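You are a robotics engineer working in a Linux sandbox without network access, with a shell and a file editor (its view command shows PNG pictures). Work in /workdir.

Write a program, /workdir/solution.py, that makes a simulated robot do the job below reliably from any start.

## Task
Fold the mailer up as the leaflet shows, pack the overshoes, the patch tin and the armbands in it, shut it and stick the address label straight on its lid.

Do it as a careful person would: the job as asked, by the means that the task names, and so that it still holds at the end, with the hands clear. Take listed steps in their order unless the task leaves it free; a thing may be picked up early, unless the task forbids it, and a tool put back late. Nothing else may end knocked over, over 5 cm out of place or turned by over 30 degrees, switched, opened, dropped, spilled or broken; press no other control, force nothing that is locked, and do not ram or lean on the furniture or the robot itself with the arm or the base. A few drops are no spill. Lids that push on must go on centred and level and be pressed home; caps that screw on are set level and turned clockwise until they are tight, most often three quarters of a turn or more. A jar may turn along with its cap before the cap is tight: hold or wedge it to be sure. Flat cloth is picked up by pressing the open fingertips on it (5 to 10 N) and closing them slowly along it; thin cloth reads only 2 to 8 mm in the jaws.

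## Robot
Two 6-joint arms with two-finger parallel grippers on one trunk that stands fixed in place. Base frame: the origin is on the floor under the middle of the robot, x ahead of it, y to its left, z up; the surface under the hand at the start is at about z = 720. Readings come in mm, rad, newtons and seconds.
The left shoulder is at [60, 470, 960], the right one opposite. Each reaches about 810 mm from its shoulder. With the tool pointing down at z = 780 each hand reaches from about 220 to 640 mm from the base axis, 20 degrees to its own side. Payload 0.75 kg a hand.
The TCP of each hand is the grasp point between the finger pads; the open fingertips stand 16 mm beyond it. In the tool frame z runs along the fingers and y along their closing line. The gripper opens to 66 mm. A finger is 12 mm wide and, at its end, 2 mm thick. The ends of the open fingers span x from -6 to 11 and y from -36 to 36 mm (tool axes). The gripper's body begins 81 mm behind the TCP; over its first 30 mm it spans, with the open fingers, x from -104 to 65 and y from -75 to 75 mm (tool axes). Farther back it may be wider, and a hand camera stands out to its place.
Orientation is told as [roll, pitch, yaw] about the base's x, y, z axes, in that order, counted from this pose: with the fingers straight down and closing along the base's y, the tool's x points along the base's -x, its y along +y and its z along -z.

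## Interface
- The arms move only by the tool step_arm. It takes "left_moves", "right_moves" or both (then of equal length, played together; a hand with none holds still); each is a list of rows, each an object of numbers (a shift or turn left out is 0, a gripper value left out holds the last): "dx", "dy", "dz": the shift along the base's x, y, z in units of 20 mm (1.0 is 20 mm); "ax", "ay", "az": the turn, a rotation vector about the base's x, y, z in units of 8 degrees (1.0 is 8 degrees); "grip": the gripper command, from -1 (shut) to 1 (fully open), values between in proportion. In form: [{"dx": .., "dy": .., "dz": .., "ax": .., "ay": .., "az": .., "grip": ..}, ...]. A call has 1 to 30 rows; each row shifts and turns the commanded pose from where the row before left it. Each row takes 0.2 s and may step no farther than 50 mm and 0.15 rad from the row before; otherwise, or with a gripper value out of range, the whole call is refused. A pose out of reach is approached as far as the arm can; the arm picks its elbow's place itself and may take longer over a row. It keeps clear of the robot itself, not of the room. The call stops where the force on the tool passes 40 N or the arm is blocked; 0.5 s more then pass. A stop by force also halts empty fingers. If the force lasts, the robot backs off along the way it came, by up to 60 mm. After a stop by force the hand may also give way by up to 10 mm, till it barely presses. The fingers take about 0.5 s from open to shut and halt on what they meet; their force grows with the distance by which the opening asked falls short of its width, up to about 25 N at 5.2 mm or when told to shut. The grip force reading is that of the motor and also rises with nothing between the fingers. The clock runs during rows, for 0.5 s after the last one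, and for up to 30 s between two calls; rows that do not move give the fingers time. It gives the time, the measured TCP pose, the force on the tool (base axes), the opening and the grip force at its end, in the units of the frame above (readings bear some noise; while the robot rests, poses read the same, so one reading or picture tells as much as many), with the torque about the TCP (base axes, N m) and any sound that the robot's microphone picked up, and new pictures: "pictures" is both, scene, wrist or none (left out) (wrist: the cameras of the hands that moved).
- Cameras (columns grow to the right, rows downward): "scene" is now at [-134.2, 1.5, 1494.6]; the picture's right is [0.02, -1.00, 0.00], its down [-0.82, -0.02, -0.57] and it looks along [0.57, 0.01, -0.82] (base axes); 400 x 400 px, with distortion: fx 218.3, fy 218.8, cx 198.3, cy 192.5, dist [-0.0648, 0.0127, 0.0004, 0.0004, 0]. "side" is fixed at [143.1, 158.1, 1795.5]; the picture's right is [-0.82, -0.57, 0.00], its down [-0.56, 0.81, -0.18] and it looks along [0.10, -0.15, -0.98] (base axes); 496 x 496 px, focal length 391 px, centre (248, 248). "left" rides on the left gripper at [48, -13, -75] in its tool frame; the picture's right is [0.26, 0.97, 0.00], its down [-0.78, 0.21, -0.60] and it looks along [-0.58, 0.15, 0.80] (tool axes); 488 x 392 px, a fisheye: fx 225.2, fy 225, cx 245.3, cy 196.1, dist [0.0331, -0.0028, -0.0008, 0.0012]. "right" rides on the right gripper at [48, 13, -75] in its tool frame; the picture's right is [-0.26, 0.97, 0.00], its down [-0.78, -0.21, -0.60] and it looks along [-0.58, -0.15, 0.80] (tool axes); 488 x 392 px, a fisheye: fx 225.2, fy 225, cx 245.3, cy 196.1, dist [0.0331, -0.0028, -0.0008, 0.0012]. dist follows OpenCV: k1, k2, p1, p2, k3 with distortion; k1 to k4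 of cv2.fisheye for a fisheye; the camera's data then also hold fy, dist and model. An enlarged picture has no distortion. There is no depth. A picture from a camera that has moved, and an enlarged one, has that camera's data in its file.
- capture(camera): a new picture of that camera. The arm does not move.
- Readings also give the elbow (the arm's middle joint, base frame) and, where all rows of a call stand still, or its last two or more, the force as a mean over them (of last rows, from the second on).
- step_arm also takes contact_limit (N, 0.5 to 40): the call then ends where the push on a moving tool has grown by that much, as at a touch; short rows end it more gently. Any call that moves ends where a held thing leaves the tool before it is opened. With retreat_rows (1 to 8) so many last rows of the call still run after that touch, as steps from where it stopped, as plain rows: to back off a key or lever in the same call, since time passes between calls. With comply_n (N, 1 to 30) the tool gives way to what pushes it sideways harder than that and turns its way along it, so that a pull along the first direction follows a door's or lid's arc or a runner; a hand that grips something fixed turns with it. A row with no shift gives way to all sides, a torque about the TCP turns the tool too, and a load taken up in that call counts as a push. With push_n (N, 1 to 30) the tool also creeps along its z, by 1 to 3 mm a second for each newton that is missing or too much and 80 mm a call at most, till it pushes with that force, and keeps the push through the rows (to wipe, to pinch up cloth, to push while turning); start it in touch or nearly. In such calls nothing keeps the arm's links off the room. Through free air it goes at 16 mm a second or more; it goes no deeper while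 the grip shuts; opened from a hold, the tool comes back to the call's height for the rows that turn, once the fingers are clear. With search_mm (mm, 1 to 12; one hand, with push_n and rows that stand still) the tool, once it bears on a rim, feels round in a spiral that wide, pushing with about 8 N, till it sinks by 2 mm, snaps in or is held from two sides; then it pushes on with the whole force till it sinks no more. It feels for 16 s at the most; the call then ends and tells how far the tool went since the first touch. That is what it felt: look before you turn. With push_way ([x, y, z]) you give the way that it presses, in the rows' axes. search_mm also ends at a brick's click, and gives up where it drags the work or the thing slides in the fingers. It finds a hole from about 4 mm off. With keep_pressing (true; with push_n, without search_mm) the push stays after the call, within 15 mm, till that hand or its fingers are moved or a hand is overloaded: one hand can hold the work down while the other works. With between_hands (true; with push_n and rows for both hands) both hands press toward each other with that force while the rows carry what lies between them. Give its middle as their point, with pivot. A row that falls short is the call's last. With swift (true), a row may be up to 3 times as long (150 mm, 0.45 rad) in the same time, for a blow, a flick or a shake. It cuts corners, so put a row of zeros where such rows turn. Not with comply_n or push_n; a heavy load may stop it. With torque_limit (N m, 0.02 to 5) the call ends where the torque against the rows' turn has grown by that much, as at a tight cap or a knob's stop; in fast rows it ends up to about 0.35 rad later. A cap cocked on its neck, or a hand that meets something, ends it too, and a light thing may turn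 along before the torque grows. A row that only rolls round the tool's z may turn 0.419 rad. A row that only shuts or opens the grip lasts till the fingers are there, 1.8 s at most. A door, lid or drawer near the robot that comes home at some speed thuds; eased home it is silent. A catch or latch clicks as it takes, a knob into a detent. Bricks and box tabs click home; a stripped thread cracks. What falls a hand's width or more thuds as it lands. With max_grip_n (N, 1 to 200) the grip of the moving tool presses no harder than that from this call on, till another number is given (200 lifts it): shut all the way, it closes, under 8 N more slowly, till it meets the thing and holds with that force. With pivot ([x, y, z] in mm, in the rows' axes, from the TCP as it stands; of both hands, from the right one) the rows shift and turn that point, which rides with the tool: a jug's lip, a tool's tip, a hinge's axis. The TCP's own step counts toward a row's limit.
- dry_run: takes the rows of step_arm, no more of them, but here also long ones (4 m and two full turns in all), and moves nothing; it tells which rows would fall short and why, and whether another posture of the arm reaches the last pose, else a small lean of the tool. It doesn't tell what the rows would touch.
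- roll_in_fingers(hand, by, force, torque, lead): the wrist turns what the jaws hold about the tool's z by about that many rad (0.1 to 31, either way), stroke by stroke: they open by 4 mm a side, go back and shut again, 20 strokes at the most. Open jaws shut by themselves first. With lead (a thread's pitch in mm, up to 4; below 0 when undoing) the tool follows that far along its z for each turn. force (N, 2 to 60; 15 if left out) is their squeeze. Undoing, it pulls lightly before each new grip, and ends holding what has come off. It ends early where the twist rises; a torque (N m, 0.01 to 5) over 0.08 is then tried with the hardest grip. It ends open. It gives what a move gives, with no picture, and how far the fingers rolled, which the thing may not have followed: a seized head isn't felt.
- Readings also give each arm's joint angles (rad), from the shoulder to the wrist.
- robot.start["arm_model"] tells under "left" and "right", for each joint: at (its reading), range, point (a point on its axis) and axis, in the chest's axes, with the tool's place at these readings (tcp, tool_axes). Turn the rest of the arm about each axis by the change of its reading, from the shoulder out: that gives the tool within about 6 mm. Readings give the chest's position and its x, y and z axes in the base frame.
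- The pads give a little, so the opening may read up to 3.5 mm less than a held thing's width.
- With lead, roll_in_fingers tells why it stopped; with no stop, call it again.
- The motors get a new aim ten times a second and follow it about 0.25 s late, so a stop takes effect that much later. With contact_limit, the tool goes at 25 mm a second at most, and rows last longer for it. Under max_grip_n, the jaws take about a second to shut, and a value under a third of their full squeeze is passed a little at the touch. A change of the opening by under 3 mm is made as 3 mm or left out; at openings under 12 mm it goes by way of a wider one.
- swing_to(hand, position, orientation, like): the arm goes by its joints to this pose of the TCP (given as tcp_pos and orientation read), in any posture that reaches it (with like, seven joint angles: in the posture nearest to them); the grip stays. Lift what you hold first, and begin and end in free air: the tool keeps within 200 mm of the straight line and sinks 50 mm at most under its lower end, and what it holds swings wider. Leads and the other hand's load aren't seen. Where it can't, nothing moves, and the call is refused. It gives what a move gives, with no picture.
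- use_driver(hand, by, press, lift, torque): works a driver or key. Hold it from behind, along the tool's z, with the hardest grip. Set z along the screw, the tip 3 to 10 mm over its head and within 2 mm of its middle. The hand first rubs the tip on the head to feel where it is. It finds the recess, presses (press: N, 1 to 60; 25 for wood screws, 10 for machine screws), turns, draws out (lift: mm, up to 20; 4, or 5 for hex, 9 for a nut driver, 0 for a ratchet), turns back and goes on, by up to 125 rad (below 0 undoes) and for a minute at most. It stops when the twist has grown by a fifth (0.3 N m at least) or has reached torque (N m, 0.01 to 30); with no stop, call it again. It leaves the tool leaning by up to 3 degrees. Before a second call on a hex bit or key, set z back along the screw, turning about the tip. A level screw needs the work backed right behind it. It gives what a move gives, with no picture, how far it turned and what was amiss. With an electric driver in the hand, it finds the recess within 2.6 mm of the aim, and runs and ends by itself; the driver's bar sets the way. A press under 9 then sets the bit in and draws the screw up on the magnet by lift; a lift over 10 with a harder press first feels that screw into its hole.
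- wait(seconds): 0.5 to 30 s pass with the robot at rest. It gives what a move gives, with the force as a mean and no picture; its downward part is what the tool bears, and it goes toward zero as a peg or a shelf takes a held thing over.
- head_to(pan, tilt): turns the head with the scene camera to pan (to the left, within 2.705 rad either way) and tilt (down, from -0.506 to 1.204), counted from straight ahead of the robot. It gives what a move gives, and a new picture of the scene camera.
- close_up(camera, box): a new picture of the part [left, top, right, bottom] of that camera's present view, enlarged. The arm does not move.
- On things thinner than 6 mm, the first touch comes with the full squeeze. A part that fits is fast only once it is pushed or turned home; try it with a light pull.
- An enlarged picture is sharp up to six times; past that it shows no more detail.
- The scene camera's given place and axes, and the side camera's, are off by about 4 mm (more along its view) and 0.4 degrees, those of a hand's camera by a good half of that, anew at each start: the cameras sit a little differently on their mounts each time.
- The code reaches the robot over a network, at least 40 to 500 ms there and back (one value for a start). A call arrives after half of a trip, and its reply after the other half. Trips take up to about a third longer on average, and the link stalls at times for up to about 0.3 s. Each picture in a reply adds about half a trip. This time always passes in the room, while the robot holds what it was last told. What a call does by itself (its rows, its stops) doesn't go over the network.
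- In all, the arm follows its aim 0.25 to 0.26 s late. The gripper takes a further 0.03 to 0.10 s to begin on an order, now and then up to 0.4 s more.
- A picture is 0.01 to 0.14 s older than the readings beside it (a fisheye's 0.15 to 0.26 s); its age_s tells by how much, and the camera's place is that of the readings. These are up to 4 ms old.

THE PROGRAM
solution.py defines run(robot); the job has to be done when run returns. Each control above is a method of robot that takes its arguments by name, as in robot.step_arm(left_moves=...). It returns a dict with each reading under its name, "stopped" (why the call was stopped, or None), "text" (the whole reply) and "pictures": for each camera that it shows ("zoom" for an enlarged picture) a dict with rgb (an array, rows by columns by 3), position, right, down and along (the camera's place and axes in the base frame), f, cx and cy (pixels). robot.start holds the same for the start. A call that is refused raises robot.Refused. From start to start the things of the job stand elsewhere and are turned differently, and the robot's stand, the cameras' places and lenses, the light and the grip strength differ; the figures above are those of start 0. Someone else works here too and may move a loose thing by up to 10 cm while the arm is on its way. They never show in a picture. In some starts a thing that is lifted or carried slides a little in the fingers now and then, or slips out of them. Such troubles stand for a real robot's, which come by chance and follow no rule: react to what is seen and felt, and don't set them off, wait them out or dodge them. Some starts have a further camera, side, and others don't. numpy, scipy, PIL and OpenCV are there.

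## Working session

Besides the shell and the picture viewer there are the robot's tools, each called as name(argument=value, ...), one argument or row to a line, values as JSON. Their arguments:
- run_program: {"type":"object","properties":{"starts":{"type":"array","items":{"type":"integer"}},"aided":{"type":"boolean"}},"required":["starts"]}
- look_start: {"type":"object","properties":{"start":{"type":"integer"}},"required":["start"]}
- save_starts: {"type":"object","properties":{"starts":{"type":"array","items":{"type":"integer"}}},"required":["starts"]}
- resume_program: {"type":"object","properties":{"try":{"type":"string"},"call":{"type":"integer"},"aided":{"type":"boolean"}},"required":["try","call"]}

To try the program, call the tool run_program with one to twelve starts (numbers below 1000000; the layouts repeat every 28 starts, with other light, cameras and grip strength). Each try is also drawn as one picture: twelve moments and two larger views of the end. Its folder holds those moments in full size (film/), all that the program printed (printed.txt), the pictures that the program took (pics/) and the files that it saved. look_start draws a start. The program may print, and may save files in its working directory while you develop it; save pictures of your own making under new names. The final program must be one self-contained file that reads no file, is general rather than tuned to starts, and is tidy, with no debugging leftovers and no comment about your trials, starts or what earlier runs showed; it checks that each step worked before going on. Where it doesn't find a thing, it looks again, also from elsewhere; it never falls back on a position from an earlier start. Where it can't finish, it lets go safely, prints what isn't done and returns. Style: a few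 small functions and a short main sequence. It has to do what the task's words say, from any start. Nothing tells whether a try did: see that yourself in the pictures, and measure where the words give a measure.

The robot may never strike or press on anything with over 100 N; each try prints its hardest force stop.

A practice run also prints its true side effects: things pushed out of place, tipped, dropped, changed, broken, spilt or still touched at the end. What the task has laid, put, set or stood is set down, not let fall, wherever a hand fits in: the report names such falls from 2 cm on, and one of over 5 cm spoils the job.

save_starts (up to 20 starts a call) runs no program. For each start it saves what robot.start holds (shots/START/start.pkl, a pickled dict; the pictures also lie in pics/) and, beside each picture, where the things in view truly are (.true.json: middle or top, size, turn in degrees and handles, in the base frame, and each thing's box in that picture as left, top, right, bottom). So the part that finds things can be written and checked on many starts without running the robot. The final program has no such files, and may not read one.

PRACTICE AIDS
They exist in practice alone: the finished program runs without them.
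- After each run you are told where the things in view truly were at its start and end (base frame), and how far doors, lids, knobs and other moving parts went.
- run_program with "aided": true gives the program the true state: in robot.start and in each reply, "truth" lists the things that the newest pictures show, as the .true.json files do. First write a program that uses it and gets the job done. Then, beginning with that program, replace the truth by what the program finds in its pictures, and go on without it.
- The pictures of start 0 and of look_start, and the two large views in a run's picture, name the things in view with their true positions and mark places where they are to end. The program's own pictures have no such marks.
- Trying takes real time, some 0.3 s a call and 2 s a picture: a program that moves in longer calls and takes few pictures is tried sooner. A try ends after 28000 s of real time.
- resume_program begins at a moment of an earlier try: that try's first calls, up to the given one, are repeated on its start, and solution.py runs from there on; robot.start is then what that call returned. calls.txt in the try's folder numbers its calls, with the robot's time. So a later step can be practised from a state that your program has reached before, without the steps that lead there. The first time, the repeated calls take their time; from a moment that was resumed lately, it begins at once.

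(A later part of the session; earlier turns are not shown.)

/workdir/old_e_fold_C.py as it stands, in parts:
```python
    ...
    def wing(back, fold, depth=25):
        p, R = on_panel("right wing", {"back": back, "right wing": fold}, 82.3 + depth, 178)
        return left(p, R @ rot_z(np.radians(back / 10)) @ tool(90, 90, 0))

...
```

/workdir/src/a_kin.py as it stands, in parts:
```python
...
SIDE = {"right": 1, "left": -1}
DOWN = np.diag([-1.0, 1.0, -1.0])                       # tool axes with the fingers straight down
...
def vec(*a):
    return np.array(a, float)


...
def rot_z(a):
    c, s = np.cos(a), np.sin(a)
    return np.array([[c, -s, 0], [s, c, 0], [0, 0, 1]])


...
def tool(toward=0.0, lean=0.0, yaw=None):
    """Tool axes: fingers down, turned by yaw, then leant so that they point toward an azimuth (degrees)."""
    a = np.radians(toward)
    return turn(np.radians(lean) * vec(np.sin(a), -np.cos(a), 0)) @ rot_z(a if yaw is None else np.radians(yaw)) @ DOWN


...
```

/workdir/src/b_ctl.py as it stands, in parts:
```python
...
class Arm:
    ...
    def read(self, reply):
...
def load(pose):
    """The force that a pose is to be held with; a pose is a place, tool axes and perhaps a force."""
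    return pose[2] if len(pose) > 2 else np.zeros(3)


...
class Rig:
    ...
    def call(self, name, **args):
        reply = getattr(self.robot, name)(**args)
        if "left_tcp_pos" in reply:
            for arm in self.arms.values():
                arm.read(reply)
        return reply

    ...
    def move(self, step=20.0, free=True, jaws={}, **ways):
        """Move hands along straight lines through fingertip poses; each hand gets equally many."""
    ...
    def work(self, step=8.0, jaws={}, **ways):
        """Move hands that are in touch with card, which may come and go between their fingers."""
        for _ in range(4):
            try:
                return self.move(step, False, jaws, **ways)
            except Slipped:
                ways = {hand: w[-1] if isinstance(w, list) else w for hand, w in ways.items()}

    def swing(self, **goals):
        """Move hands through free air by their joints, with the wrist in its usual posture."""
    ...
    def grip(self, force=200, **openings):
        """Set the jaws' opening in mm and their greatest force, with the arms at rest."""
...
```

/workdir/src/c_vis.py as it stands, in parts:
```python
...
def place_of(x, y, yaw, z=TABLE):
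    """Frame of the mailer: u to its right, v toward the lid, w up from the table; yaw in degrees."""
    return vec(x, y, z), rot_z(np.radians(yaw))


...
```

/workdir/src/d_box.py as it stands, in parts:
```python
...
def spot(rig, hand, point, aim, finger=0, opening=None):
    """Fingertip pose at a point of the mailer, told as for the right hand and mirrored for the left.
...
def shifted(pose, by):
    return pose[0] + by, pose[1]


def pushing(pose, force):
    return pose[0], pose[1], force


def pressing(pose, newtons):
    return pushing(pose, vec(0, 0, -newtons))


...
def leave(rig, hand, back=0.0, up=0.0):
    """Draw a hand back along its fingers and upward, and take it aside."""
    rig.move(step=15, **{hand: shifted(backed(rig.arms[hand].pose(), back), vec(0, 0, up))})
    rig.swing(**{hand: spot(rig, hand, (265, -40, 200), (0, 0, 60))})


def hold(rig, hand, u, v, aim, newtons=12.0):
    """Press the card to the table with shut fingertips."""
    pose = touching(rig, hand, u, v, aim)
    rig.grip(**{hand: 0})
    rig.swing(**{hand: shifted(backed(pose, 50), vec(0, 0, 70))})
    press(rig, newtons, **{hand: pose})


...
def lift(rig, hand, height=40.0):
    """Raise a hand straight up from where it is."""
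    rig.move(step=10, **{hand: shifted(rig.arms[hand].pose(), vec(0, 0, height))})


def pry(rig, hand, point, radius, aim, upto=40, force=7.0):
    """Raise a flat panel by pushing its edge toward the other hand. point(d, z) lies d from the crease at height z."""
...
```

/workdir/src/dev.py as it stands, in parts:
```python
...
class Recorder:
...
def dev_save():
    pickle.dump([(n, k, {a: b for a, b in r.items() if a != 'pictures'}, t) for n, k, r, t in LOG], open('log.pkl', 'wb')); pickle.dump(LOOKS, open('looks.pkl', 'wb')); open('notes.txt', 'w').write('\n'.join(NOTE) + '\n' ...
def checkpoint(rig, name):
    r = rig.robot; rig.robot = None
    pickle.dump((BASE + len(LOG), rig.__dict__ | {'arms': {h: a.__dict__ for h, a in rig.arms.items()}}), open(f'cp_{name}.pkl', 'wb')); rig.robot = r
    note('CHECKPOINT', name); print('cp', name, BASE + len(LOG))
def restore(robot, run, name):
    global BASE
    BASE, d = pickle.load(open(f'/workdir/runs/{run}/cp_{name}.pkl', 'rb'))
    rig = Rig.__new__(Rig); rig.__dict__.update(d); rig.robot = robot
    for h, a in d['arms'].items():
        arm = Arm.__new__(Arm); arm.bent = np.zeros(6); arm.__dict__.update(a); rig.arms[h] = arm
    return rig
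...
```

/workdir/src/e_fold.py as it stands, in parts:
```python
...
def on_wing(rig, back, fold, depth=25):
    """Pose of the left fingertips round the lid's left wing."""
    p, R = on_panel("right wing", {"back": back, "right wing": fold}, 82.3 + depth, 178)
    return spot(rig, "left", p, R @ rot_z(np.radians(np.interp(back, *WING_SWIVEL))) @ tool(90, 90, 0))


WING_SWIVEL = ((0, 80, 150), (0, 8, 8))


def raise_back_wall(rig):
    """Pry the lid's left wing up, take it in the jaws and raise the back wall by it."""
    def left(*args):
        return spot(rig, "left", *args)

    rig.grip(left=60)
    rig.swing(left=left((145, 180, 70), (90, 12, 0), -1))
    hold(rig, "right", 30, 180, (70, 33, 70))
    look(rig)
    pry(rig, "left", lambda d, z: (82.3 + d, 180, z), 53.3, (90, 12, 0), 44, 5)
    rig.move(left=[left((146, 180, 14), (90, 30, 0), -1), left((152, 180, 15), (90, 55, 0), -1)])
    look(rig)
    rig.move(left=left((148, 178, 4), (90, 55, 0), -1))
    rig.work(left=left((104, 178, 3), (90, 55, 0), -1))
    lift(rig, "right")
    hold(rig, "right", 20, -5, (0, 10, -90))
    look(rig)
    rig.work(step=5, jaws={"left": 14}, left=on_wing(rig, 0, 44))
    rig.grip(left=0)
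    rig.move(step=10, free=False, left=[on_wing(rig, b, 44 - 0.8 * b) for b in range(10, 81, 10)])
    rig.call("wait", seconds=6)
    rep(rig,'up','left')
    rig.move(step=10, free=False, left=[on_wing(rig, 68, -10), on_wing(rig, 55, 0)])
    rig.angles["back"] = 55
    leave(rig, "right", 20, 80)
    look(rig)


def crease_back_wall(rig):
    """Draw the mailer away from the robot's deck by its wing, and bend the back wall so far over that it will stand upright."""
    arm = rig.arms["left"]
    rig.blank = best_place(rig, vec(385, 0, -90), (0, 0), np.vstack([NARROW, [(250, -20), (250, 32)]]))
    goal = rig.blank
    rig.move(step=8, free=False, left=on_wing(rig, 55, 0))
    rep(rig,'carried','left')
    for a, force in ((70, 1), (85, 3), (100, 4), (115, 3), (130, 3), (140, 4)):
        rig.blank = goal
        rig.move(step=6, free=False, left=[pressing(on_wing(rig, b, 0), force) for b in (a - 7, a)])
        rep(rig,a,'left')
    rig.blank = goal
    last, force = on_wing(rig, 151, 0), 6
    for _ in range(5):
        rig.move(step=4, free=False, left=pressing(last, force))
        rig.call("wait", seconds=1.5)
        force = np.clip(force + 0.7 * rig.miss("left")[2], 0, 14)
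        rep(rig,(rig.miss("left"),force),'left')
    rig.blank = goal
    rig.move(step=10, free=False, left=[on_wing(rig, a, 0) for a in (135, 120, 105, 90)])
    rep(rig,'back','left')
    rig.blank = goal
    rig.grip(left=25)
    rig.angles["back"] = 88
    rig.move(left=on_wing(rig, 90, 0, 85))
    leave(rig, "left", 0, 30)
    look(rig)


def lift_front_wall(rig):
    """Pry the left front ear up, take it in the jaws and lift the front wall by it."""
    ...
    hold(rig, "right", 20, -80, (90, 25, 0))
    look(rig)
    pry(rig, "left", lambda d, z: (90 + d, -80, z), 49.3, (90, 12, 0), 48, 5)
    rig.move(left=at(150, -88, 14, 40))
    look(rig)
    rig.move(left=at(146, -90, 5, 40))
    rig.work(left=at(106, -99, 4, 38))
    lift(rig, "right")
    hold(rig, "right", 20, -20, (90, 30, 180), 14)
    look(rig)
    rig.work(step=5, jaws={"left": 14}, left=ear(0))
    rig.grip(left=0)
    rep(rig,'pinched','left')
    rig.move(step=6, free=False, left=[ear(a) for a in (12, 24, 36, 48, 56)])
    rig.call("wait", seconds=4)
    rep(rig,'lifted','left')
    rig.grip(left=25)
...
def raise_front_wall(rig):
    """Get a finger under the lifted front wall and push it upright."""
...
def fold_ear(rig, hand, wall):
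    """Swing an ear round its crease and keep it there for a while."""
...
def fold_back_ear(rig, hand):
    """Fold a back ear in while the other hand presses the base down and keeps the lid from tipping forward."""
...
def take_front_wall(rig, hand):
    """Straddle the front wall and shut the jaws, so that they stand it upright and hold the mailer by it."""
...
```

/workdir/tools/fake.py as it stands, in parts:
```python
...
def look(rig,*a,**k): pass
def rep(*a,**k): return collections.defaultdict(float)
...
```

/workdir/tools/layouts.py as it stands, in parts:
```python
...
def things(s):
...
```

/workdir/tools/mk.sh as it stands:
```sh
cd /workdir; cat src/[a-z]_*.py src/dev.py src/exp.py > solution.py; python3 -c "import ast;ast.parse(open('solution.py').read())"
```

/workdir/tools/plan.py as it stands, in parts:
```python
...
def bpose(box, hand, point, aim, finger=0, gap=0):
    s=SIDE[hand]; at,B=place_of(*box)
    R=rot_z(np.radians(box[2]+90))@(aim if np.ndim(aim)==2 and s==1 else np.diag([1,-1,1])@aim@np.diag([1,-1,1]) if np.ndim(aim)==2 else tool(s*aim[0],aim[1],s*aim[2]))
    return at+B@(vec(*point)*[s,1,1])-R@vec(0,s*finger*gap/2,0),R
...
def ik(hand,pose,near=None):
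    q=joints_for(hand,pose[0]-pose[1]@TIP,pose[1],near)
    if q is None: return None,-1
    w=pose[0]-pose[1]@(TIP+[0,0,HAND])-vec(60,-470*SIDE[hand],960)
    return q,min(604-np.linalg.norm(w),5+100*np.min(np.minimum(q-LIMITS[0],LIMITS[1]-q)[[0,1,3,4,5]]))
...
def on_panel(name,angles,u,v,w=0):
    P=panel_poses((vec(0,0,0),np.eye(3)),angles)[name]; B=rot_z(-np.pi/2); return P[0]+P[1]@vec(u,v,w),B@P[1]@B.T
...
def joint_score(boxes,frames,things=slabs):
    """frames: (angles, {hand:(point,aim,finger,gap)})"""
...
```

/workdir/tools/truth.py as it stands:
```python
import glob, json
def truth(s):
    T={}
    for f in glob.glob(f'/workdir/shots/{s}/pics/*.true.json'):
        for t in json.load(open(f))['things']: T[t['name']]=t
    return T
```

```bash
cd /workdir; cat > /tmp/p7.py <<'EOF'
exec(open('/workdir/tools/plan.py').read())
def fr(back,fold,sw,yaw=180,depth=25,gap=3):
    p,R=on_panel('right wing',{'back':back,'right wing':fold},82.3+depth,178)
    return ({'back':back,'left wing':fold,'left top':25,'right top':25},{'left':(p,R@rot_z(np.radians(sw))@tool(90,90,yaw),0,gap)})
for sw in (0,10,20,30):
    print('sw',sw)
    print('  P1',[joint_score([(300,100,-90),(300,-60,-90)],[fr(b,44-.8*b,sw)]) for b in (0,20,40,60,80)],joint_score([(300,100,-90),(300,-60,-90)],[fr(55,0,sw)]))
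    print('  P2',[joint_score([(385,100,-90),(385,-60,-90)],[fr(b,0,sw)]) for b in (55,75,90,110,130,151)])
for b,f in ((0,44),(40,12),(80,-20),(120,0),(151,0)):
    pose=bpose((385 if b>80 else 300,30,-90),'left',*fr(b,f,20)[1]['left']); print(b,np.round(ik('left',pose)[0],2).tolist())
EOF
python3 /tmp/p7.py; python3 - <<'EOF'
import sys; sys.path.insert(0,'/workdir/tools')
from layouts import things
for s in range(28):
    T,o=things(s); print(s,[int(x) for x in T['mailer']['centre'][:2]],{k[:5]:(int(v[1][0]),int(v[1][1]),int(v[3])) for k,v in o.items() if k[:5] in('small','label')},end=' | ' if s%2==0 else '\n')
EOF
```

```text
sw 0
  P1 [(16.0, 'ik0'), (10.0, 'L rail-GOODS0'), (-5.8, 'L d405-GOODS0'), (-12.4, 'L d405-GOODS0'), (-6.6, 'L d405-GOODS0')] (-10.3, 'L d405-GOODS0')
  P2 [(-10.3, 'L d405-GOODS0'), (-11.1, 'L d405-GOODS0'), (-12.5, 'L d405-GOODS0'), (-10.6, 'L d405-GOODS0'), (-10.4, 'L d405-GOODS0'), (-16.6, 'L rail-table0')]
sw 10
  P1 [(0.3, 'ik0'), (15.6, 'L rail-GOODS0'), (7.2, 'L d405-GOODS0'), (-9.5, 'L d405-GOODS0'), (-0.3, 'L d405-GOODS0')] (-6.7, 'L d405-GOODS0')
  P2 [(-6.7, 'L d405-GOODS0'), (3.9, 'L d405-GOODS0'), (8.4, 'L d405-L inner0'), (1.1, 'L d405-GOODS0'), (-10.3, 'L d405-GOODS0'), (-12.9, 'L d405-GOODS0')]
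sw 20
  P1 [(-12.8, 'ik0'), (22.0, 'L rail-GOODS0'), (17.8, 'L d405-GOODS0'), (7.8, 'L d405-GOODS0'), (21.4, 'L d405-GOODS0')] (7.9, 'L d405-GOODS0')
  P2 [(7.9, 'L d405-GOODS0'), (21.4, 'L d405-GOODS0'), (32.7, 'L d405-L inner0'), (18.2, 'L d405-GOODS0'), (4.7, 'L d405-GOODS0'), (-12.5, 'L d405-GOODS0')]
sw 30
  P1 [(-1.0, 'ik0'), (18.4, 'ik0'), (32.3, 'ik0'), (24.9, 'L d405-GOODS0'), (46.2, 'ik0')] (37.9, 'ik0')
  P2 [(13.8, 'ik0'), (42.3, 'ik0'), (57.0, 'ik0'), (48.2, 'L d405-L inner0'), (19.7, 'L d405-GOODS0'), (-4.9, 'L d405-GOODS0')]
0 [0.38, 1.03, 1.2, 0.93, 1.22, 2.89]
40 [0.31, 0.8, 1.71, 1.47, 1.17, 1.62]
80 [0.34, 0.75, 1.74, 1.35, 1.38, 0.83]
120 [0.43, 0.59, 2.24, 2.07, 1.1, -0.26]
151 [0.55, 0.84, 2.36, 2.44, 1.45, -1.13]
0 [258, 2] {'small': (428, 362, -170), 'label': (381, -373, -108)} | 1 [307, 70] {'small': (509, 504, 76), 'label': (494, -220, -79)}
2 [314, -65] {'small': (481, 368, 38), 'label': (439, -397, -89)} | 3 [294, -15] {'small': (425, 306, 142), 'label': (381, -428, -125)}
4 [330, 117] {'small': (471, 460, -95), 'label': (366, -290, -102)} | 5 [306, 122] {'label': (450, -201, -87), 'small': (402, 462, 10)}
6 [319, 95] {'small': (407, 511, 14), 'label': (390, -233, -82)} | 7 [360, 132] {'small': (511, 495, -108), 'label': (421, -214, -87)}
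8 [328, 90] {'small': (478, 417, -127), 'label': (414, -325, -109)} | 9 [333, 29] {'small': (408, 406, 9), 'label': (405, -283, -118)}
10 [272, -42] {'small': (468, 341, -30), 'label': (411, -356, -74)} | 11 [282, 44] {'small': (451, 374, 104), 'label': (449, -292, -61)}
12 [267, 29] {'small': (454, 428, 172), 'label': (388, -244, -82)} | 13 [285, 41] {'label': (417, -299, -60), 'small': (322, 351, 169)}
14 [302, 36] {'small': (437, 418, 163), 'label': (377, -353, -117)} | 15 [268, -32] {'small': (404, 372, 57), 'label': (358, -427, -121)}
16 [269, -24] {'small': (430, 361, 121), 'label': (401, -356, -84)} | 17 [283, 107] {'small': (446, 507, -121), 'label': (417, -251, -73)}
18 [314, 136] {'label': (502, -244, -111), 'small': (520, 480, -17)} | 19 [250, 48] {'label': (352, -273, -105), 'small': (422, 455, -5)}
20 [303, -63] {'label': (435, -459, -129), 'small': (484, 305, -147)} | 21 [319, -119] {'small': (447, 316, -130), 'label': (495, -390, -68)}
22 [331, 53] {'label': (479, -255, -100), 'small': (459, 384, 139)} | 23 [251, 26] {'small': (410, 469, 17), 'label': (408, -261, -77)}
24 [281, 0] {'small': (486, 394, -117), 'label': (389, -315, -118)} | 25 [279, 100] {'small': (344, 473, -81), 'label': (423, -250, -51)}
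26 [273, 14] {'small': (383, 416, -78), 'label': (433, -361, -97)} | 27 [290, 170] {'small': (390, 528, 93), 'label': (434, -222, -63)}
```

```bash
cd /workdir; python3 - <<'EOF'
s=open('src/e_fold.py').read()
s=s.replace('''@ tool(90, 90, 0))


WING_SWIVEL = ((0, 80, 150), (0, 8, 8))
''','''@ tool(90, 90, 180))


WING_SWIVEL = ((0, 10, 55), (0, 0, 31))
''')
a=s.index("def raise_back_wall"); b=s.index("def crease_back_wall")
s=s[:a]+'''def raise_back_wall(rig):
    """Pry the lid's left wing up, take it in the jaws and raise the back wall by it."""
    def under(u, z):
        return spot(rig, "left", (u, 178, z), (90, 50, 180), 1)

    rig.grip(left=60)
    rig.swing(left=spot(rig, "left", (145, 180, 70), (90, 12, 0), -1))
    hold(rig, "right", 30, 180, (70, 33, 70))
    look(rig)
    pry(rig, "left", lambda d, z: (82.3 + d, 180, z), 53.3, (90, 12, 0), 44, 5)
    rig.move(left=spot(rig, "left", (155, 170, 130), (90, 25, 0), -1))
    rig.swing(left=under(165, 90))
    look(rig)
    rig.move(left=[under(152, 15), under(148, 4)])
    rig.work(left=under(104, 3))
    lift(rig, "right")
    hold(rig, "right", 20, -2, (0, 8, -90))
    look(rig)
    rig.work(step=5, jaws={"left": 14}, left=on_wing(rig, 0, 44))
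    rig.grip(left=0)
    rig.move(step=10, free=False, left=[on_wing(rig, b, 44 - 0.8 * b) for b in range(10, 81, 10)])
    rig.call("wait", seconds=6)
    rep(rig,'up','left')
    rig.move(step=10, free=False, left=[on_wing(rig, 68, -10), on_wing(rig, 55, 0)])
    rig.angles["back"] = 55
    leave(rig, "right", 20, 80)
    look(rig)


'''+s[b:]
s=s.replace("pressing(on_wing(rig, b, 0), force) for b in (a - 7, a)]","pressing(on_wing(rig, b, min(0, (110 - b) / 3)), force) for b in (a - 7, a)]").replace("on_wing(rig, 151, 0), 6","on_wing(rig, 151, -14), 6").replace("[on_wing(rig, a, 0) for a in (135, 120, 105, 90)]","[on_wing(rig, a, min(0, (110 - a) / 3)) for a in (135, 120, 105, 90)]")
open('src/e_fold.py','w').write(s)
EOF
python3 tools/fake.py "find_obstacles(rig); lay_straight(rig); rig.angles={'left top':23,'right top':23}; raise_back_wall(rig); rig.angles['back']=90; crease_back_wall(rig); lift_front_wall(rig); raise_front_wall(rig)" 9 0 3 12 20 27 2>&1 | cut -c1-250
```

```text
raise_back_wall:844 L rail-overshoes 5@0x2
work:275<raise_back_wall:845 L rail-overshoes 5@0x1
raise_back_wall:851 L rail-overshoes 5@0x1
work:275<raise_front_wall:930 L fish-R rail -2@20x3
press:687<hold:706 R leant -7@20x2; R rail-deck 0@12x1
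press:688<hold:706 R leant -7@3x2; R rail-deck 0@12x1
work:275<raise_front_wall:931 L fish-R rail 1@20x2
raise_front_wall:934 L fish-R rail 3@20x2
leave:697<raise_back_wall:856 R rail-deck 2@12x1
drag:752<lay_straight:800 swing R leant -7@27x1
press:687<drag:753 R leant -6@27x1
crease_back_wall:865 L rail-L wing 3@27x1
time 158
```

```bash
cd /workdir; sed -i 's/hold(rig, "right", 20, -20, (90, 30, 180), 14)/hold(rig, "right", 32, -20, (80, 32, 175), 14)/' src/e_fold.py; cat > src/exp.py <<'EOF'
def run(robot):
    robot=Recorder(robot)
    try:
        rig=restore(robot,'069_start9','sides')
        raise_back_wall(rig); checkpoint(rig,'raised')
        crease_back_wall(rig); checkpoint(rig,'back')
        lift_front_wall(rig); checkpoint(rig,'lifted')
        raise_front_wall(rig); checkpoint(rig,'front')
        for hand in SIDE: fold_back_ear(rig,hand)
        look(rig); checkpoint(rig,'ears')
    except Exception: print(traceback.format_exc()[-300:])
    finally: dev_save()
EOF
sh tools/mk.sh
```

```text
(no output)
```

resume_program(
  try="069_start9",
  call=99,
  aided=true,
)

```text
start 9: the program ran to its end; ended at 489 s after 212 calls; force stops 0; side effects: none; picture: runs/071_start9/film.png
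truly, at the start (base frame, mm): mailer middle [333.0, 29.0, 721.0], turned -91.0 degrees; overshoes middle [394.0, 490.0, 737.0], turned 93.0 degrees; mailer inside top [337.0, 29.0, 723.0], turned -91.0 degrees; patch tin middle [415.0, 392.0, 737.0], turned 9.0 degrees; armbands middle [418.0, 314.0, 737.0], turned 14.0 degrees; address label middle [368.0, -263.0, 795.0], turned -118.0 degrees; mailer front wall middle [247.0, 30.0, 721.0], turned to 0.0 degrees (shut 90.0, open 0.0); mailer right front ear middle [247.0, -83.0, 721.0], turned to -0.0 degrees (shut 90.0, open 0.0); small order board middle [408.0, 406.0, 724.0], turned 9.0 degrees; mailer right outer wall middle [331.0, -96.0, 721.0], turned to -0.0 degrees (shut 90.0, open 0.0); mailer back wall middle [418.0, 29.0, 721.0], turned to -0.0 degrees (shut 90.0, open 0.0); mailer left front ear middle [250.0, 144.0, 721.0], turned to -0.0 degrees (shut 90.0, open 0.0); mailer left outer wall middle [334.0, 154.0, 721.0], turned to -0.0 degrees (shut 90.0, open 0.0); mailer right wall top middle [331.0, -130.0, 721.0], turned to 0.0 degrees (shut 90.0, open 0.0); mailer right back ear middle [416.0, -85.0, 721.0], turned to 0.0 degrees (shut 90.0, open 0.0); mailer left wall top middle [334.0, 189.0, 721.0], turned to 0.0 degrees (shut 90.0, open 0.0)
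truly, at the end (base frame, mm): mailer middle [385.0, 16.0, 721.0], turned -95.0 degrees; overshoes middle [394.0, 490.0, 737.0], turned 93.0 degrees; mailer inside top [389.0, 16.0, 723.0], turned -95.0 degrees; patch tin middle [415.0, 392.0, 737.0], turned 9.0 degrees; armbands middle [418.0, 314.0, 737.0], turned 14.0 degrees; address label middle [368.0, -263.0, 795.0], turned -118.0 degrees; label feeder middle [406.0, -283.0, 757.0], turned -118.0 degrees; mailer right inner wall middle [369.0, -173.0, 738.0], turned to 5.2 degrees (shut 90.0, open 0.0); mailer left inner wall middle [401.0, 206.0, 737.0], turned to 3.2 degrees (shut 90.0, open 0.0); mailer right lid wing middle [473.0, -97.0, 829.0], turned to -0.7 degrees (shut 90.0, open 0.0); mailer left lid wing middle [489.0, 113.0, 829.0], turned to 1.2 degrees (shut 90.0, open 0.0); mailer left front ear middle [330.0, 131.0, 752.0], turned to 31.4 degrees (shut 90.0, open 0.0); mailer left wall top middle [398.0, 175.0, 723.0], turned to 22.2 degrees (shut 90.0, open 0.0); mailer right wall top middle [371.0, -143.0, 723.0], turned to 22.3 degrees (shut 90.0, open 0.0); mailer right front ear middle [302.0, -91.0, 744.0], turned to 0.2 degrees (shut 90.0, open 0.0); small order board middle [408.0, 406.0, 724.0], turned 9.0 degrees
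truly, parts that move: mailer front wall turns from 90 (shut) to 0 (open) degrees: 0 at the start, 0 to 88.4 on the way, 48.4 at the end; mailer right front ear turns from 90 (shut) to 0 (open) degrees: -0 at the start, -0 to 0.2 on the way, 0.2 at the end; mailer right outer wall turns from 90 (shut) to 0 (open) degrees: -0 at the start, -0 to 6.5 on the way, 0.1 at the end; mailer back wall turns from 90 (shut) to 0 (open) degrees: -0 at the start, -0 to 145.1 on the way, 68.6 at the end; mailer left front ear turns from 90 (shut) to 0 (open) degrees: -0 at the start, -0 to 58.4 on the way, 31.4 at the end; mailer left outer wall turns from 90 (shut) to 0 (open) degrees: -0 at the start, -0 to 4.5 on the way, 0 at the end; mailer right wall top turns from 90 (shut) to 0 (open) degrees: 0 at the start, 0 to 45.3 on the way, 22.3 at the end; mailer right back ear turns from 90 (shut) to 0 (open) degrees: 0 at the start, -8.1 to 147.5 on the way, 85.9 at the end
cp raised 149
cp back 189
cp lifted 237
cp front 252
cp ears 311
```

```bash
cd /workdir; sh tools/last.sh leant
```

```text
runs/071_start9
[110] look Lwato=23 @293,3,722,-93
[112] push [133.4 181.7 0.7] 0.9 52.3
[114] pried [122.2 179. 33.7] [-3.8 8.8 -5.2] 61.2 | Lliwi=38
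[124] look Linwa=3 Lliwi=14 Rwato=22 Lwato~
[136] look Lliwi=18 @290,0,721,-95
[140] up [104.1 83. 119.3] [10.1 -7. -10.6] 2.0 | Lliwi=-20 bawa=77 li=4
[149] look Linwa=3 Lwato=22 Rinwa=5 bawa=51 Lliwi~ Rwato~ @295,-3,723,-92 tilt 1
[149] CHECKPOINT raised
[149] CLEAR crease_back_wall:865 {'L rail-L wing': 0}
[150] carried [106.8 126.9 102.2] [-19.5 3.3 5.3] 1.7 | @389,33,724,-89 tilt 2
[152] 70 [107.5 98.1 116. ] [16.5 -4.2 -6.5] 1.7 | bawa=62 li=6 @385,33,723,-89 tilt 2
[154] 85 [107.6 67.6 119.2] [13.8 -4.6 2.4] 1.7 | bawa=73 li=11 @379,32,722,-88
[156] 100 [107.6 34.6 121.4] [10.8 -3.2 3.7] 1.7 | bawa=88
[158] 115 [107.3 3.2 114.9] [5.7 -2.2 6.3] 1.7 | Lliwi=-3 bawa=104 @379,32,724,-89 tilt 1
[160] 130 [108.1 -24. 99.6] [3.7 -2.9 7.2] 1.7 | Lliwi=-6 bawa=123 li=7 @379,36,722,-91
[162] 140 [107.8 -37.8 84.4] [3.2 -1.8 7.9] 2.0 | Lliwi=-9 bawa=136 li=5 @382,36,721,-91
[165] (array([2.2, 0.8, 2.3]), np.float64(7.591238595608639)) [107.4 -49.3 69.2] [4.3 -2. 7.1] 2.0 | Lbaea=-14 Lliwi=-11 bawa=143 li=10
[168] (array([3.1, 0.5, 1.4]), np.float64(8.558387969626029)) [105.7 -44.9 68.3] [-7.4 5.7 12.8] 2.0 | Lbaea=-16 @383,34,721,-92
[171] (array([2.2, 1. , 0.5]), np.float64(8.89980526499469)) [106.5 -47.3 67.4] [5.1 -4.9 4.1] 2.0 | Lbaea=-18
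[174] (array([2., 1., 0.]), np.float64(8.910867043849533)) [105.8 -47.1 66.9] [-4.4 4.4 6.7] 2.3 | Lbaea=-20 bawa=145
[177] (array([2.1, 0.9, 0. ]), np.float64(8.919981365119146)) [105.7 -47. 66.9] [-3.2 4. 7.3] 2.3 | li=8
[179] back [107.6 54.2 125.4] [-12.1 2.7 3.2] 1.7 | Lbaea=-8 Lliwi=2 bawa=87 li=2 @384,34,726,-93 tilt 2
[189] look bawa~ @384,35,722,-92
[189] CHECKPOINT back
[200] look Rwato=21 bawa=85 Rinwa~ Lbaea~
[202] push [137.3 -77.9 0.2] 1.2 48.3
[204] pried [118.7 -79.2 39. ] [-2. 2.5 -8.9] 59.7 | Lbaea=-8 Lfrea=18 @384,32,722,-92
[212] look 
[224] look Lfrea=26 Rbaea=-8 bawa=83 Lbaea~ @381,20,721,-92
[226] pinched [98.7 -99.4 12.5] [-0.6 0.5 4.1] 2.0 | Lfrea=52
[229] lifted [99.1 -79.2 39.1] [-11.9 2.2 0.8] 4.3 | Lfrea=58 frwa=32 @384,20,723,-93 tilt 1
[237] look Lfrea=32 frwa=15 @384,20,721,-93
[237] CHECKPOINT lifted
[243] up [41.7 -48.1 45.1] [-14.6 10.8 6. ] 40.6 | Lbaea=-8 frwa=88 @389,16,721,-96
[252] look Lliwi=2 frwa=48 Rwato~ Rbaea~ @383,15,721,-95
[252] CHECKPOINT front
[254] CLEAR fold_back_ear:975 {'L rail-L wing': 4, 'L rail-lid': 5}
[255] CLEAR fold_back_ear:976 {'L rail-L wing': 3, 'L rail-lid': 4}
[261] look 
[263] CLEAR fold_ear:960<fold_back_ear:978 {'R d405-flap': 3}
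[264] CLEAR work:275<fold_ear:961 {'R fish-label feeder': 3}
[266] back ear [62.3 44.9 30.1] [-4.2 -3.1 5.7] 0.0 | Rbaea=148 Rwato=22 bawa=68
[267] CLEAR fold_ear:964<fold_back_ear:978 {'R fish-label feeder': 3}
[273] look Rbaea=86 Rinwa=5
[288] look Lwato~ Lbaea~
[290] CLEAR fold_ear:960<fold_back_ear:978 {'L d405-flap': 1}
[293] back ear [50.6 45. 36.6] [-5.4 3.9 6.1] 0.0 | Lbaea=154 Lwato=22
[300] look Lbaea=90 Linwa=3 Lfrea~ Rinwa~ @385,16,721,-95
[311] look Lfrea=31 Rinwa=5 bawa~ frwa~ Rbaea~ Lbaea~
[311] CHECKPOINT ears
```

```bash
cd /workdir
cat > src/f_sides.py <<'EOF'
# ---------------------------------------------------------------- the side walls

def right_back_wall(rig, hand):
    """Push the back wall upright by a wing."""
    def at(angle, u):
        return spot(rig, hand, on_panel("back", {"back": angle}, u, 172, -7)[0], (104, 38, 95))

    rig.grip(**{hand: 0})
    rig.swing(**{hand: at(58, 175)})
    rig.work(step=12, **{hand: [at(58, 108), at(75, 108), at(95, 108)]})
    rep(rig,'upright',hand)
    rig.move(step=12, **{hand: [at(78, 115), at(78, 175)]})
    rig.angles["back"] = 86


def leaning(lean):
    """Aim of a hand that works on a side from outside, with its jaws across the wall."""
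    return tool(0, 9, 0) @ DOWN @ tool(90, lean, 180)


def raise_side(rig, hand):
    """Get a finger under a side and stand its outer wall up."""
    inward = place_of(*rig.blank)[1][:, 0] * -SIDE[hand]

    def at(u, z, lean, push=0):
        return pushing(spot(rig, hand, (u, -5, z), leaning(lean), 1, 60), push * inward)

    rig.grip(**{hand: 60})
    rig.swing(**{hand: at(226, 100, 14)})
    rig.move(**{hand: at(224, 14, 16)})
    rig.work(step=5, **{hand: [at(*w) for w in ((205, 22, 20, 2), (186, 30, 24, 2), (172, 28, 26, 3), (160, 42, 25, 3), (146, 60, 22, 3),
                                                (123, 75, 18, 3), (96, 81, 14, 3), (81, 79, 12, 4))]})
    rig.call("wait", seconds=3)
    rep(rig,'stood',hand,1)
    rig.move(step=12, **{hand: [at(125, 90, 12), at(170, 135, 12)]})
    look(rig)


def on_side(rig, hand, outer, roll, radius, off, lean, opening):
    """Pose with the inner fingertip at the underside of a side's inner wall."""
    top = min(roll, 85)
    angles = {"right outer": outer, "right top": top, "right inner": roll - top}
    return spot(rig, hand, on_panel("right inner", angles, 163.2 + radius, -8, -off)[0], leaning(lean), -1, opening)


def roll_side(rig, hand):
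    """Stand an outer wall up, roll the inner wall over the ears, and pinch the two until the tabs click."""
    def go(opening, *way, step=8):
        rig.work(step=step, jaws={hand: opening}, **{hand: [on_side(rig, hand, *w) for w in way]})
        rep(rig,str(way[-1][:2]),hand,-1)

    start = on_side(rig, hand, 45, 22, 36, 14, 15, 66)
    rig.grip(**{hand: 66})
    rig.move(**{hand: [shifted(start, vec(0, 0, 60)), start]})
    go(66, (60, 45, 36, 3, 15, 66), (75, 60, 38, 3, 15, 66))
    go(66, (90, 75, 40, 2, 12, 66))
    go(66, (92, 100, 41, 2, 10, 66))
    go(66, (92, 120, 42, 2, 6, 66))
    go(46, (92, 138, 43, 2, 3, 46), step=4)
    go(32, (91, 155, 44, 2, 0, 32), step=4)
    checkpoint(rig,'loose')
    go(20, (90, 167, 44, 2, 0, 20), step=3)
    go(8, (90, 180, 44, 2, 0, 8), step=3)
    rig.grip(**{hand: 0})
    rep(rig,'pinched',hand,-1)
EOF
cat > src/exp.py <<'EOF'
def run(robot):
    robot=Recorder(robot)
    try:
        rig=restore(robot,'071_start9','ears'); rig.angles['back']=68
        take_front_wall(rig,'right'); look(rig); checkpoint(rig,'taken')
        fold_ear(rig,'left','front'); right_back_wall(rig,'left'); look(rig); checkpoint(rig,'ear')
        raise_side(rig,'left'); checkpoint(rig,'raised')
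        roll_side(rig,'left'); checkpoint(rig,'pinched')
    except Exception: print(traceback.format_exc()[-300:])
    finally: dev_save()
EOF
sh tools/mk.sh
```

```text
(no output)
```

resume_program(
  try="071_start9",
  call=311,
  aided=true,
)

```text
start 9: the program ran to its end; ended at 591 s after 69 calls; force stops 0; side effects: mailer is still touched; mailer front is still touched; mailer left side is still touched; mailer left inner is still touched; picture: runs/072_start9/film.png
truly, at the start (base frame, mm): mailer middle [333.0, 29.0, 721.0], turned -91.0 degrees; overshoes middle [394.0, 490.0, 737.0], turned 93.0 degrees; mailer inside top [337.0, 29.0, 723.0], turned -91.0 degrees; patch tin middle [415.0, 392.0, 737.0], turned 9.0 degrees; armbands middle [418.0, 314.0, 737.0], turned 14.0 degrees; address label middle [368.0, -263.0, 795.0], turned -118.0 degrees; mailer front wall middle [247.0, 30.0, 721.0], turned to 0.0 degrees (shut 90.0, open 0.0); mailer right front ear middle [247.0, -83.0, 721.0], turned to -0.0 degrees (shut 90.0, open 0.0); small order board middle [408.0, 406.0, 724.0], turned 9.0 degrees; mailer right outer wall middle [331.0, -96.0, 721.0], turned to -0.0 degrees (shut 90.0, open 0.0); mailer back wall middle [418.0, 29.0, 721.0], turned to -0.0 degrees (shut 90.0, open 0.0); mailer left front ear middle [250.0, 144.0, 721.0], turned to -0.0 degrees (shut 90.0, open 0.0); mailer left outer wall middle [334.0, 154.0, 721.0], turned to -0.0 degrees (shut 90.0, open 0.0); mailer right wall top middle [331.0, -130.0, 721.0], turned to 0.0 degrees (shut 90.0, open 0.0); mailer right back ear middle [416.0, -85.0, 721.0], turned to 0.0 degrees (shut 90.0, open 0.0); mailer left wall top middle [334.0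, 189.0, 721.0], turned to 0.0 degrees (shut 90.0, open 0.0)
truly, at the end (base frame, mm): mailer middle [384.0, 16.0, 721.0], turned -96.0 degrees; overshoes middle [394.0, 490.0, 737.0], turned 93.0 degrees; mailer inside top [388.0, 16.0, 723.0], turned -96.0 degrees; patch tin middle [415.0, 392.0, 737.0], turned 9.0 degrees; armbands middle [418.0, 314.0, 737.0], turned 14.0 degrees; address label middle [368.0, -263.0, 795.0], turned -118.0 degrees; mailer left inner wall middle [393.0, 96.0, 755.0], turned to 88.6 degrees (shut 90.0, open 0.0); mailer left outer wall middle [395.0, 109.0, 753.0], turned to 89.7 degrees (shut 90.0, open 0.0); mailer left front ear middle [361.0, 109.0, 754.0], turned to 89.6 degrees (shut 90.0, open 0.0); mailer left wall top middle [394.0, 106.0, 785.0], turned to 79.4 degrees (shut 90.0, open 0.0); mailer left back ear middle [427.0, 102.0, 753.0], turned to 89.6 degrees (shut 90.0, open 0.0); mailer front wall middle [327.0, 23.0, 753.0], turned to 84.0 degrees (shut 90.0, open 0.0); mailer right front ear middle [315.0, -91.0, 751.0], turned to 0.2 degrees (shut 90.0, open 0.0); mailer right outer wall middle [371.0, -108.0, 722.0], turned to 0.1 degrees (shut 90.0, open 0.0); mailer right back ear middle [407.0, -79.0, 753.0], turned to 85.8 degrees (shut 90.0, open 0.0); mailer left lid wing middle [456.0, 114.0, 837.0], turned to 2.9 degrees (shut 90.0, open 0.0)
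truly, parts that move: mailer front wall turns from 90 (shut) to 0 (open) degrees: 0 at the start, 0 to 88.4 on the way, 84 at the end; mailer right front ear turns from 90 (shut) to 0 (open) degrees: -0 at the start, -0 to 0.2 on the way, 0.2 at the end; mailer right outer wall turns from 90 (shut) to 0 (open) degrees: -0 at the start, -0 to 1.2 on the way, 0.1 at the end; mailer back wall turns from 90 (shut) to 0 (open) degrees: -0 at the start, -0 to 145.1 on the way, 86.1 at the end; mailer left front ear turns from 90 (shut) to 0 (open) degrees: -0 at the start, -0 to 163.1 on the way, 89.6 at the end; mailer left outer wall turns from 90 (shut) to 0 (open) degrees: -0 at the start, -0 to 90.4 on the way, 89.7 at the end; mailer right wall top turns from 90 (shut) to 0 (open) degrees: 0 at the start, 0 to 22.5 on the way, 21.7 at the end; mailer right back ear turns from 90 (shut) to 0 (open) degrees: 0 at the start, -8.1 to 147.5 on the way, 85.8 at the end
cp taken 324
cp ear 346
cp raised 359
cp loose 373
cp pinched 380
```

```bash
cd /workdir; sh tools/last.sh leant
```

```text
runs/072_start9
[318] taken [37.8 -57.3 3.5] [1.6 5.5 15.2] 3.2 | Lbaea=90 Lfrea=31 Rbaea=86 Rinwa=5 Rwato=22 bawa=71 frwa=84 @382,19,721,-96
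[324] look 
[324] CHECKPOINT taken
[329] front ear [59.2 -32.1 27.7] [-1.9 3.8 3.7] 0.0 | Lfrea=163 Lwato=22
[336] look Lfrea=96 Linwa=3 Rinwa~ Lwato~
[339] upright [108.1 52.3 119.2] [17.3 -8. -4.8] 0.0 | Lliwi=5 bawa=92 li=2
[346] look Lliwi=3 bawa=86
[346] CHECKPOINT ear
[352] stood [74.3 -6.8 78.2] [-6. 9.3 3.4] 60.3 | Linwa=10 Louwa=87 Lwato=56 @384,17,721,-96
[359] look Linwa=4 Louwa=46 Lwato=31 Lfrea~ Lbaea~
[359] CHECKPOINT raised
[362] (75, 60) [80.9 -4.8 97.4] [-9.8 10.7 0.7] 65.8 | Lbaea=90 Lfrea=96 Louwa=83 Lwato=38
[364] (90, 75) [50.5 -2.4 79.7] [-10. 11.3 4. ] 65.8 | Linwa=12 Louwa=90 Lwato=62
[366] (92, 100) [43.3 -3.1 60.5] [-8.7 10.4 4.5] 66.1 | Lwato=86
[368] (92, 120) [45.3 -3.9 47.5] [-9.2 11.1 4.6] 66.1 | Linwa=24 Lwato=91
[369] CLEAR work:275<go:1047 {'L rail-L inner': 5}
[370] (92, 138) [52. -4.7 36. ] [-9.6 11.5 4.8] 45.8 | Lfrea=89 Linwa=39 Louwa=88 Lwato=93
[371] CLEAR work:275<go:1047 {'L rail-L inner': 3}
[372] (91, 155) [62.6 -5.5 27. ] [-9.4 11. 5.3] 32.5 | Linwa=56
[373] CHECKPOINT loose
[373] CLEAR work:275<go:1047 {'L rail-L inner': 1}
[374] TEXT ['stopped in row 2 (left hand): the held thing left the tool; the commanded pose is now the measured one'] stopped in row 2 (left hand): the held thing left the tool; the commanded pose is 
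[374] CLEAR work:275<go:1047 {'L rail-L inner': 1}
[375] (90, 167) [74.8 -3.5 26.7] [10.1 -8.1 12.8] 17.7 | Linwa=85 Louwa=90 Lwato=82
[376] CLEAR work:275<go:1047 {'L rail-L inner': 1}
[377] (90, 180) [76.7 -5.3 26.7] [6.4 -8.6 13.4] 17.1 | Linwa=88 Lwato=80
[379] pinched [77.1 -5.3 26.7] [4.9 -7.3 13.5] 16.8 | 
[380] CHECKPOINT pinched
```

```bash
cd /workdir; cat > src/exp.py <<'EOF'
def run(robot):
    robot=Recorder(robot); hand='left'
    try:
        rig=restore(robot,'072_start9','loose')
        def at(u,z,op,sw=9,lean=0): return spot(rig,hand,(u,-8,z),tool(0,sw,0)@DOWN@tool(90,lean,180),-1,op)
        rig.work(step=3,left=at(58,15,38),jaws={hand:38}); rep(rig,'low',hand,-1)
        rig.work(step=3,left=at(68,14,26),jaws={hand:26}); rep(rig,'26',hand,-1)
        rig.work(step=2,left=at(77,15,17),jaws={hand:17}); rep(rig,'17',hand,-1)
        rig.work(step=2,left=at(85,16,9),jaws={hand:9}); rep(rig,'9',hand,-1)
        rig.grip(left=0); rep(rig,'shut',hand,-1)
        for sw in (16,2,9):
            rig.work(step=4,left=at(85,16,9,sw)); rep(rig,sw,hand,-1)
        rig.grip(6,left=0); rep(rig,'6N',hand,-1)
        for sw in (16,9):
            rig.work(step=4,left=at(85,16,9,sw)); rep(rig,sw,hand,-1)
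        rig.grip(left=16); rep(rig,'16',hand,-1)
        rig.grip(left=30); rep(rig,'30',hand,-1)
    except Exception: print(traceback.format_exc()[-300:])
    finally: dev_save()
EOF
sh tools/mk.sh
```

```text
(no output)
```

resume_program(
  try="072_start9",
  call=373,
  aided=true,
)

```text
start 9: the program ran to its end; ended at 613 s after 28 calls; force stops 0; side effects: mailer is still touched; mailer front is still touched; picture: runs/073_start9/film.png
truly, at the start (base frame, mm): mailer middle [333.0, 29.0, 721.0], turned -91.0 degrees; overshoes middle [394.0, 490.0, 737.0], turned 93.0 degrees; mailer inside top [337.0, 29.0, 723.0], turned -91.0 degrees; patch tin middle [415.0, 392.0, 737.0], turned 9.0 degrees; armbands middle [418.0, 314.0, 737.0], turned 14.0 degrees; address label middle [368.0, -263.0, 795.0], turned -118.0 degrees; mailer front wall middle [247.0, 30.0, 721.0], turned to 0.0 degrees (shut 90.0, open 0.0); mailer right front ear middle [247.0, -83.0, 721.0], turned to -0.0 degrees (shut 90.0, open 0.0); small order board middle [408.0, 406.0, 724.0], turned 9.0 degrees; mailer right outer wall middle [331.0, -96.0, 721.0], turned to -0.0 degrees (shut 90.0, open 0.0); mailer back wall middle [418.0, 29.0, 721.0], turned to -0.0 degrees (shut 90.0, open 0.0); mailer left front ear middle [250.0, 144.0, 721.0], turned to -0.0 degrees (shut 90.0, open 0.0); mailer left outer wall middle [334.0, 154.0, 721.0], turned to -0.0 degrees (shut 90.0, open 0.0); mailer right wall top middle [331.0, -130.0, 721.0], turned to 0.0 degrees (shut 90.0, open 0.0); mailer right back ear middle [416.0, -85.0, 721.0], turned to 0.0 degrees (shut 90.0, open 0.0); mailer left wall top middle [334.0, 189.0, 721.0], turned to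 0.0 degrees (shut 90.0, open 0.0)
truly, at the end (base frame, mm): mailer middle [384.0, 18.0, 722.0], turned -95.0 degrees; overshoes middle [394.0, 490.0, 737.0], turned 93.0 degrees; mailer inside top [388.0, 17.0, 723.0], turned -95.0 degrees; patch tin middle [415.0, 392.0, 737.0], turned 9.0 degrees; armbands middle [418.0, 314.0, 737.0], turned 14.0 degrees; address label middle [368.0, -263.0, 795.0], turned -118.0 degrees; mailer left outer wall middle [392.0, 111.0, 753.0], turned to 89.6 degrees (shut 90.0, open 0.0); mailer left inner wall middle [391.0, 104.0, 755.0], turned to 100.8 degrees (shut 90.0, open 0.0); mailer left front ear middle [359.0, 110.0, 754.0], turned to 89.4 degrees (shut 90.0, open 0.0); mailer left wall top middle [392.0, 108.0, 785.0], turned to 78.4 degrees (shut 90.0, open 0.0); mailer left back ear middle [424.0, 105.0, 753.0], turned to 89.5 degrees (shut 90.0, open 0.0); mailer front wall middle [327.0, 23.0, 753.0], turned to 84.3 degrees (shut 90.0, open 0.0); mailer right front ear middle [317.0, -91.0, 752.0], turned to 0.1 degrees (shut 90.0, open 0.0); mailer right outer wall middle [373.0, -107.0, 722.0], turned to 0.6 degrees (shut 90.0, open 0.0); mailer right back ear middle [408.0, -76.0, 753.0], turned to 85.7 degrees (shut 90.0, open 0.0); mailer back wall middle [440.0, 13.0, 753.0], turned to 85.8 degrees (shut 90.0, open 0.0)
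truly, parts that move: mailer front wall turns from 90 (shut) to 0 (open) degrees: 0 at the start, 0 to 86.9 on the way, 84.3 at the end; mailer right front ear turns from 90 (shut) to 0 (open) degrees: -0 at the start, -0 to 0.2 on the way, 0.1 at the end; mailer right outer wall turns from 90 (shut) to 0 (open) degrees: -0 at the start, -0 to 0.8 on the way, 0.6 at the end; mailer back wall turns from 90 (shut) to 0 (open) degrees: -0 at the start, -0 to 92.5 on the way, 85.8 at the end; mailer left front ear turns from 90 (shut) to 0 (open) degrees: -0 at the start, -0 to 163.1 on the way, 89.4 at the end; mailer left outer wall turns from 90 (shut) to 0 (open) degrees: -0 at the start, -0 to 90.4 on the way, 89.6 at the end; mailer right wall top turns from 90 (shut) to 0 (open) degrees: 0 at the start, 0 to 22.3 on the way, 21.7 at the end; mailer right back ear turns from 90 (shut) to 0 (open) degrees: 0 at the start, 0 to 85.9 on the way, 85.7 at the end
```

```bash
cd /workdir; sh tools/last.sh 'leant|CLEAR'
```

```text
runs/073_start9
[374] low [57.6 -3.4 15.2] [-10.5 15.4 6.4] 36.5 | Lbaea=89 Lfrea=91 Linwa=58 Louwa=90 Lwato=94 Rbaea=86 bawa=86 frwa=85 @384,17,721,-96
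[376] 26 [69.1 -2.4 14.5] [12.5 -13.5 -7.6] 24.6 | Lfrea=89 Linwa=70
[378] TEXT ['stopped in row 3 (left hand): the held thing left the tool; the commanded pose is now the measured one'] stopped in row 3 (left hand): the held thing left the tool; the commanded pose is 
[379] 17 [77.6 -8.5 13.4] [9.8 -9.4 -7.1] 17.1 | Linwa=109 Lwato=69
[381] TEXT ['stopped in row 2 (left hand): the held thing left the tool; the commanded pose is now the measured one'] stopped in row 2 (left hand): the held thing left the tool; the commanded pose is 
[382] 9 [84.8 -6.5 16.8] [-3.5 4.3 0.1] 9.3 | Linwa=103 Lwato=78 @385,16,723,-96 tilt 1
[384] shut [85.5 -6.7 17.4] [-2.4 2.7 -0.6] 8.1 | 
[386] 16 [85.8 -8.1 16.5] [9.2 -12.8 0.5] 8.1 | 
[388] 2 [85.8 -8.4 14.5] [-10. 12.3 4.8] 8.1 | 
[390] 9 [85.7 -8.2 16.8] [10.6 -12.6 0.5] 8.1 | frwa=87 @385,16,725,-96 tilt 3
[392] 6N [85.1 -8.5 16.3] [5.2 -5.2 0.3] 9.0 | @385,17,722,-96 tilt 1
[394] 16 [85.7 -8.7 14.7] [9.2 -12.1 -0.9] 9.0 | frwa=85
[396] 9 [85.4 -7.9 14.5] [-9.1 10.3 3. ] 9.0 | 
[398] 16 [81.6 -7.8 14.5] [-4.8 6.5 3.5] 15.9 | Linwa=101
[400] 30 [74.7 -7.7 14.4] [-4.8 6.8 2.7] 29.9 | 
```

```bash
cd /workdir; grep -i "heard\|click" runs/073_start9/notes.txt | cut -c1-400; python3 - <<'EOF'
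import pickle
L=pickle.load(open('runs/073_start9/log.pkl','rb'))
for i,(n,kw,r,t) in enumerate(L):
    if 'heard' in r['text'] or 'click' in r['text']: print(i,[l for l in r['text'].split('\n') if 'click' in l])
print(L[4][2].keys())
EOF
grep -n "heard\|Lwato" runs/062_start9/notes.txt | cut -c1-250
```

```text
dict_keys(['stopped', 'text', 'time_s', 'left_tcp_pos', 'left_orientation', 'left_force', 'left_ft_torque', 'left_opening', 'left_finger_force', 'left_joint angles', 'left_elbow', 'right_tcp_pos', 'right_orientation', 'right_force', 'right_ft_torque', 'right_opening', 'right_finger_force', 'right_joint angles', 'right_elbow', "left joints allow a turn about the tool's z of", 'chest position', 'chest axes', 'head pan, tilt', 'stopped in row 3 (left hand)', 'truth'])
8:[316]       Linwa=119 Louwa=90 Lfrea=90 Lwato=61 Lbaea=90 frwa=88 bawa=25 Rbaea=85 mailer@[333.0, 29.0, 722.0],-97.0,0
11:[319]       Linwa=119 Louwa=90 Lfrea=90 Lwato=61 Lbaea=90 frwa=88 bawa=25 Rbaea=85 mailer@[333.0, 30.0, 722.0],-97.0,0
14:[322]       Linwa=117 Louwa=90 Lfrea=90 Lwato=63 Lbaea=90 frwa=88 bawa=25 Rbaea=85 mailer@[332.0, 29.0, 721.0],-97.0,0
17:[325]       Linwa=112 Louwa=90 Lfrea=90 Lwato=68 Lbaea=90 frwa=88 bawa=25 Rbaea=85 mailer@[331.0, 29.0, 721.0],-97.0,0
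20:[328]       Linwa=107 Louwa=90 Lfrea=90 Lwato=73 Lbaea=90 frwa=88 bawa=25 Rbaea=85 mailer@[331.0, 29.0, 721.0],-97.0,0
22:[329]   TEXT ['heard: click, click'] None
24:[331]       Louwa=90 Linwa=100 Lfrea=90 Lwato=80 Lbaea=90 frwa=88 bawa=25 Rbaea=85 mailer@[330.0, 30.0, 721.0],-97.0,0
27:[334]       Louwa=90 Linwa=97 Lfrea=90 Lwato=83 Lbaea=90 frwa=88 bawa=25 Rbaea=85 mailer@[330.0, 29.0, 721.0],-97.0,0
30:[337]       Louwa=90 Linwa=95 Lwato=85 Lbaea=90 frwa=88 bawa=25 Rbaea=85 Rfrea=1 mailer@[330.0, 29.0, 721.0],-97.0,0
33:[339]       Linwa=95 Louwa=90 Lwato=86 Lbaea=89 frwa=88 bawa=25 Rbaea=80 Rfrea=1 mailer@[330.0, 29.0, 721.0],-98.0,0
36:[341]       Louwa=90 Linwa=95 Lwato=84 Lbaea=89 frwa=88 bawa=25 Rbaea=80 Rfrea=1 mailer@[330.0, 29.0, 727.0],-97.0,6
38:[343]       Louwa=90 Linwa=95 Lwato=84 Lbaea=89 frwa=88 bawa=25 Rbaea=80 Rfrea=1 mailer@[330.0, 29.0, 727.0],-97.0,5
```

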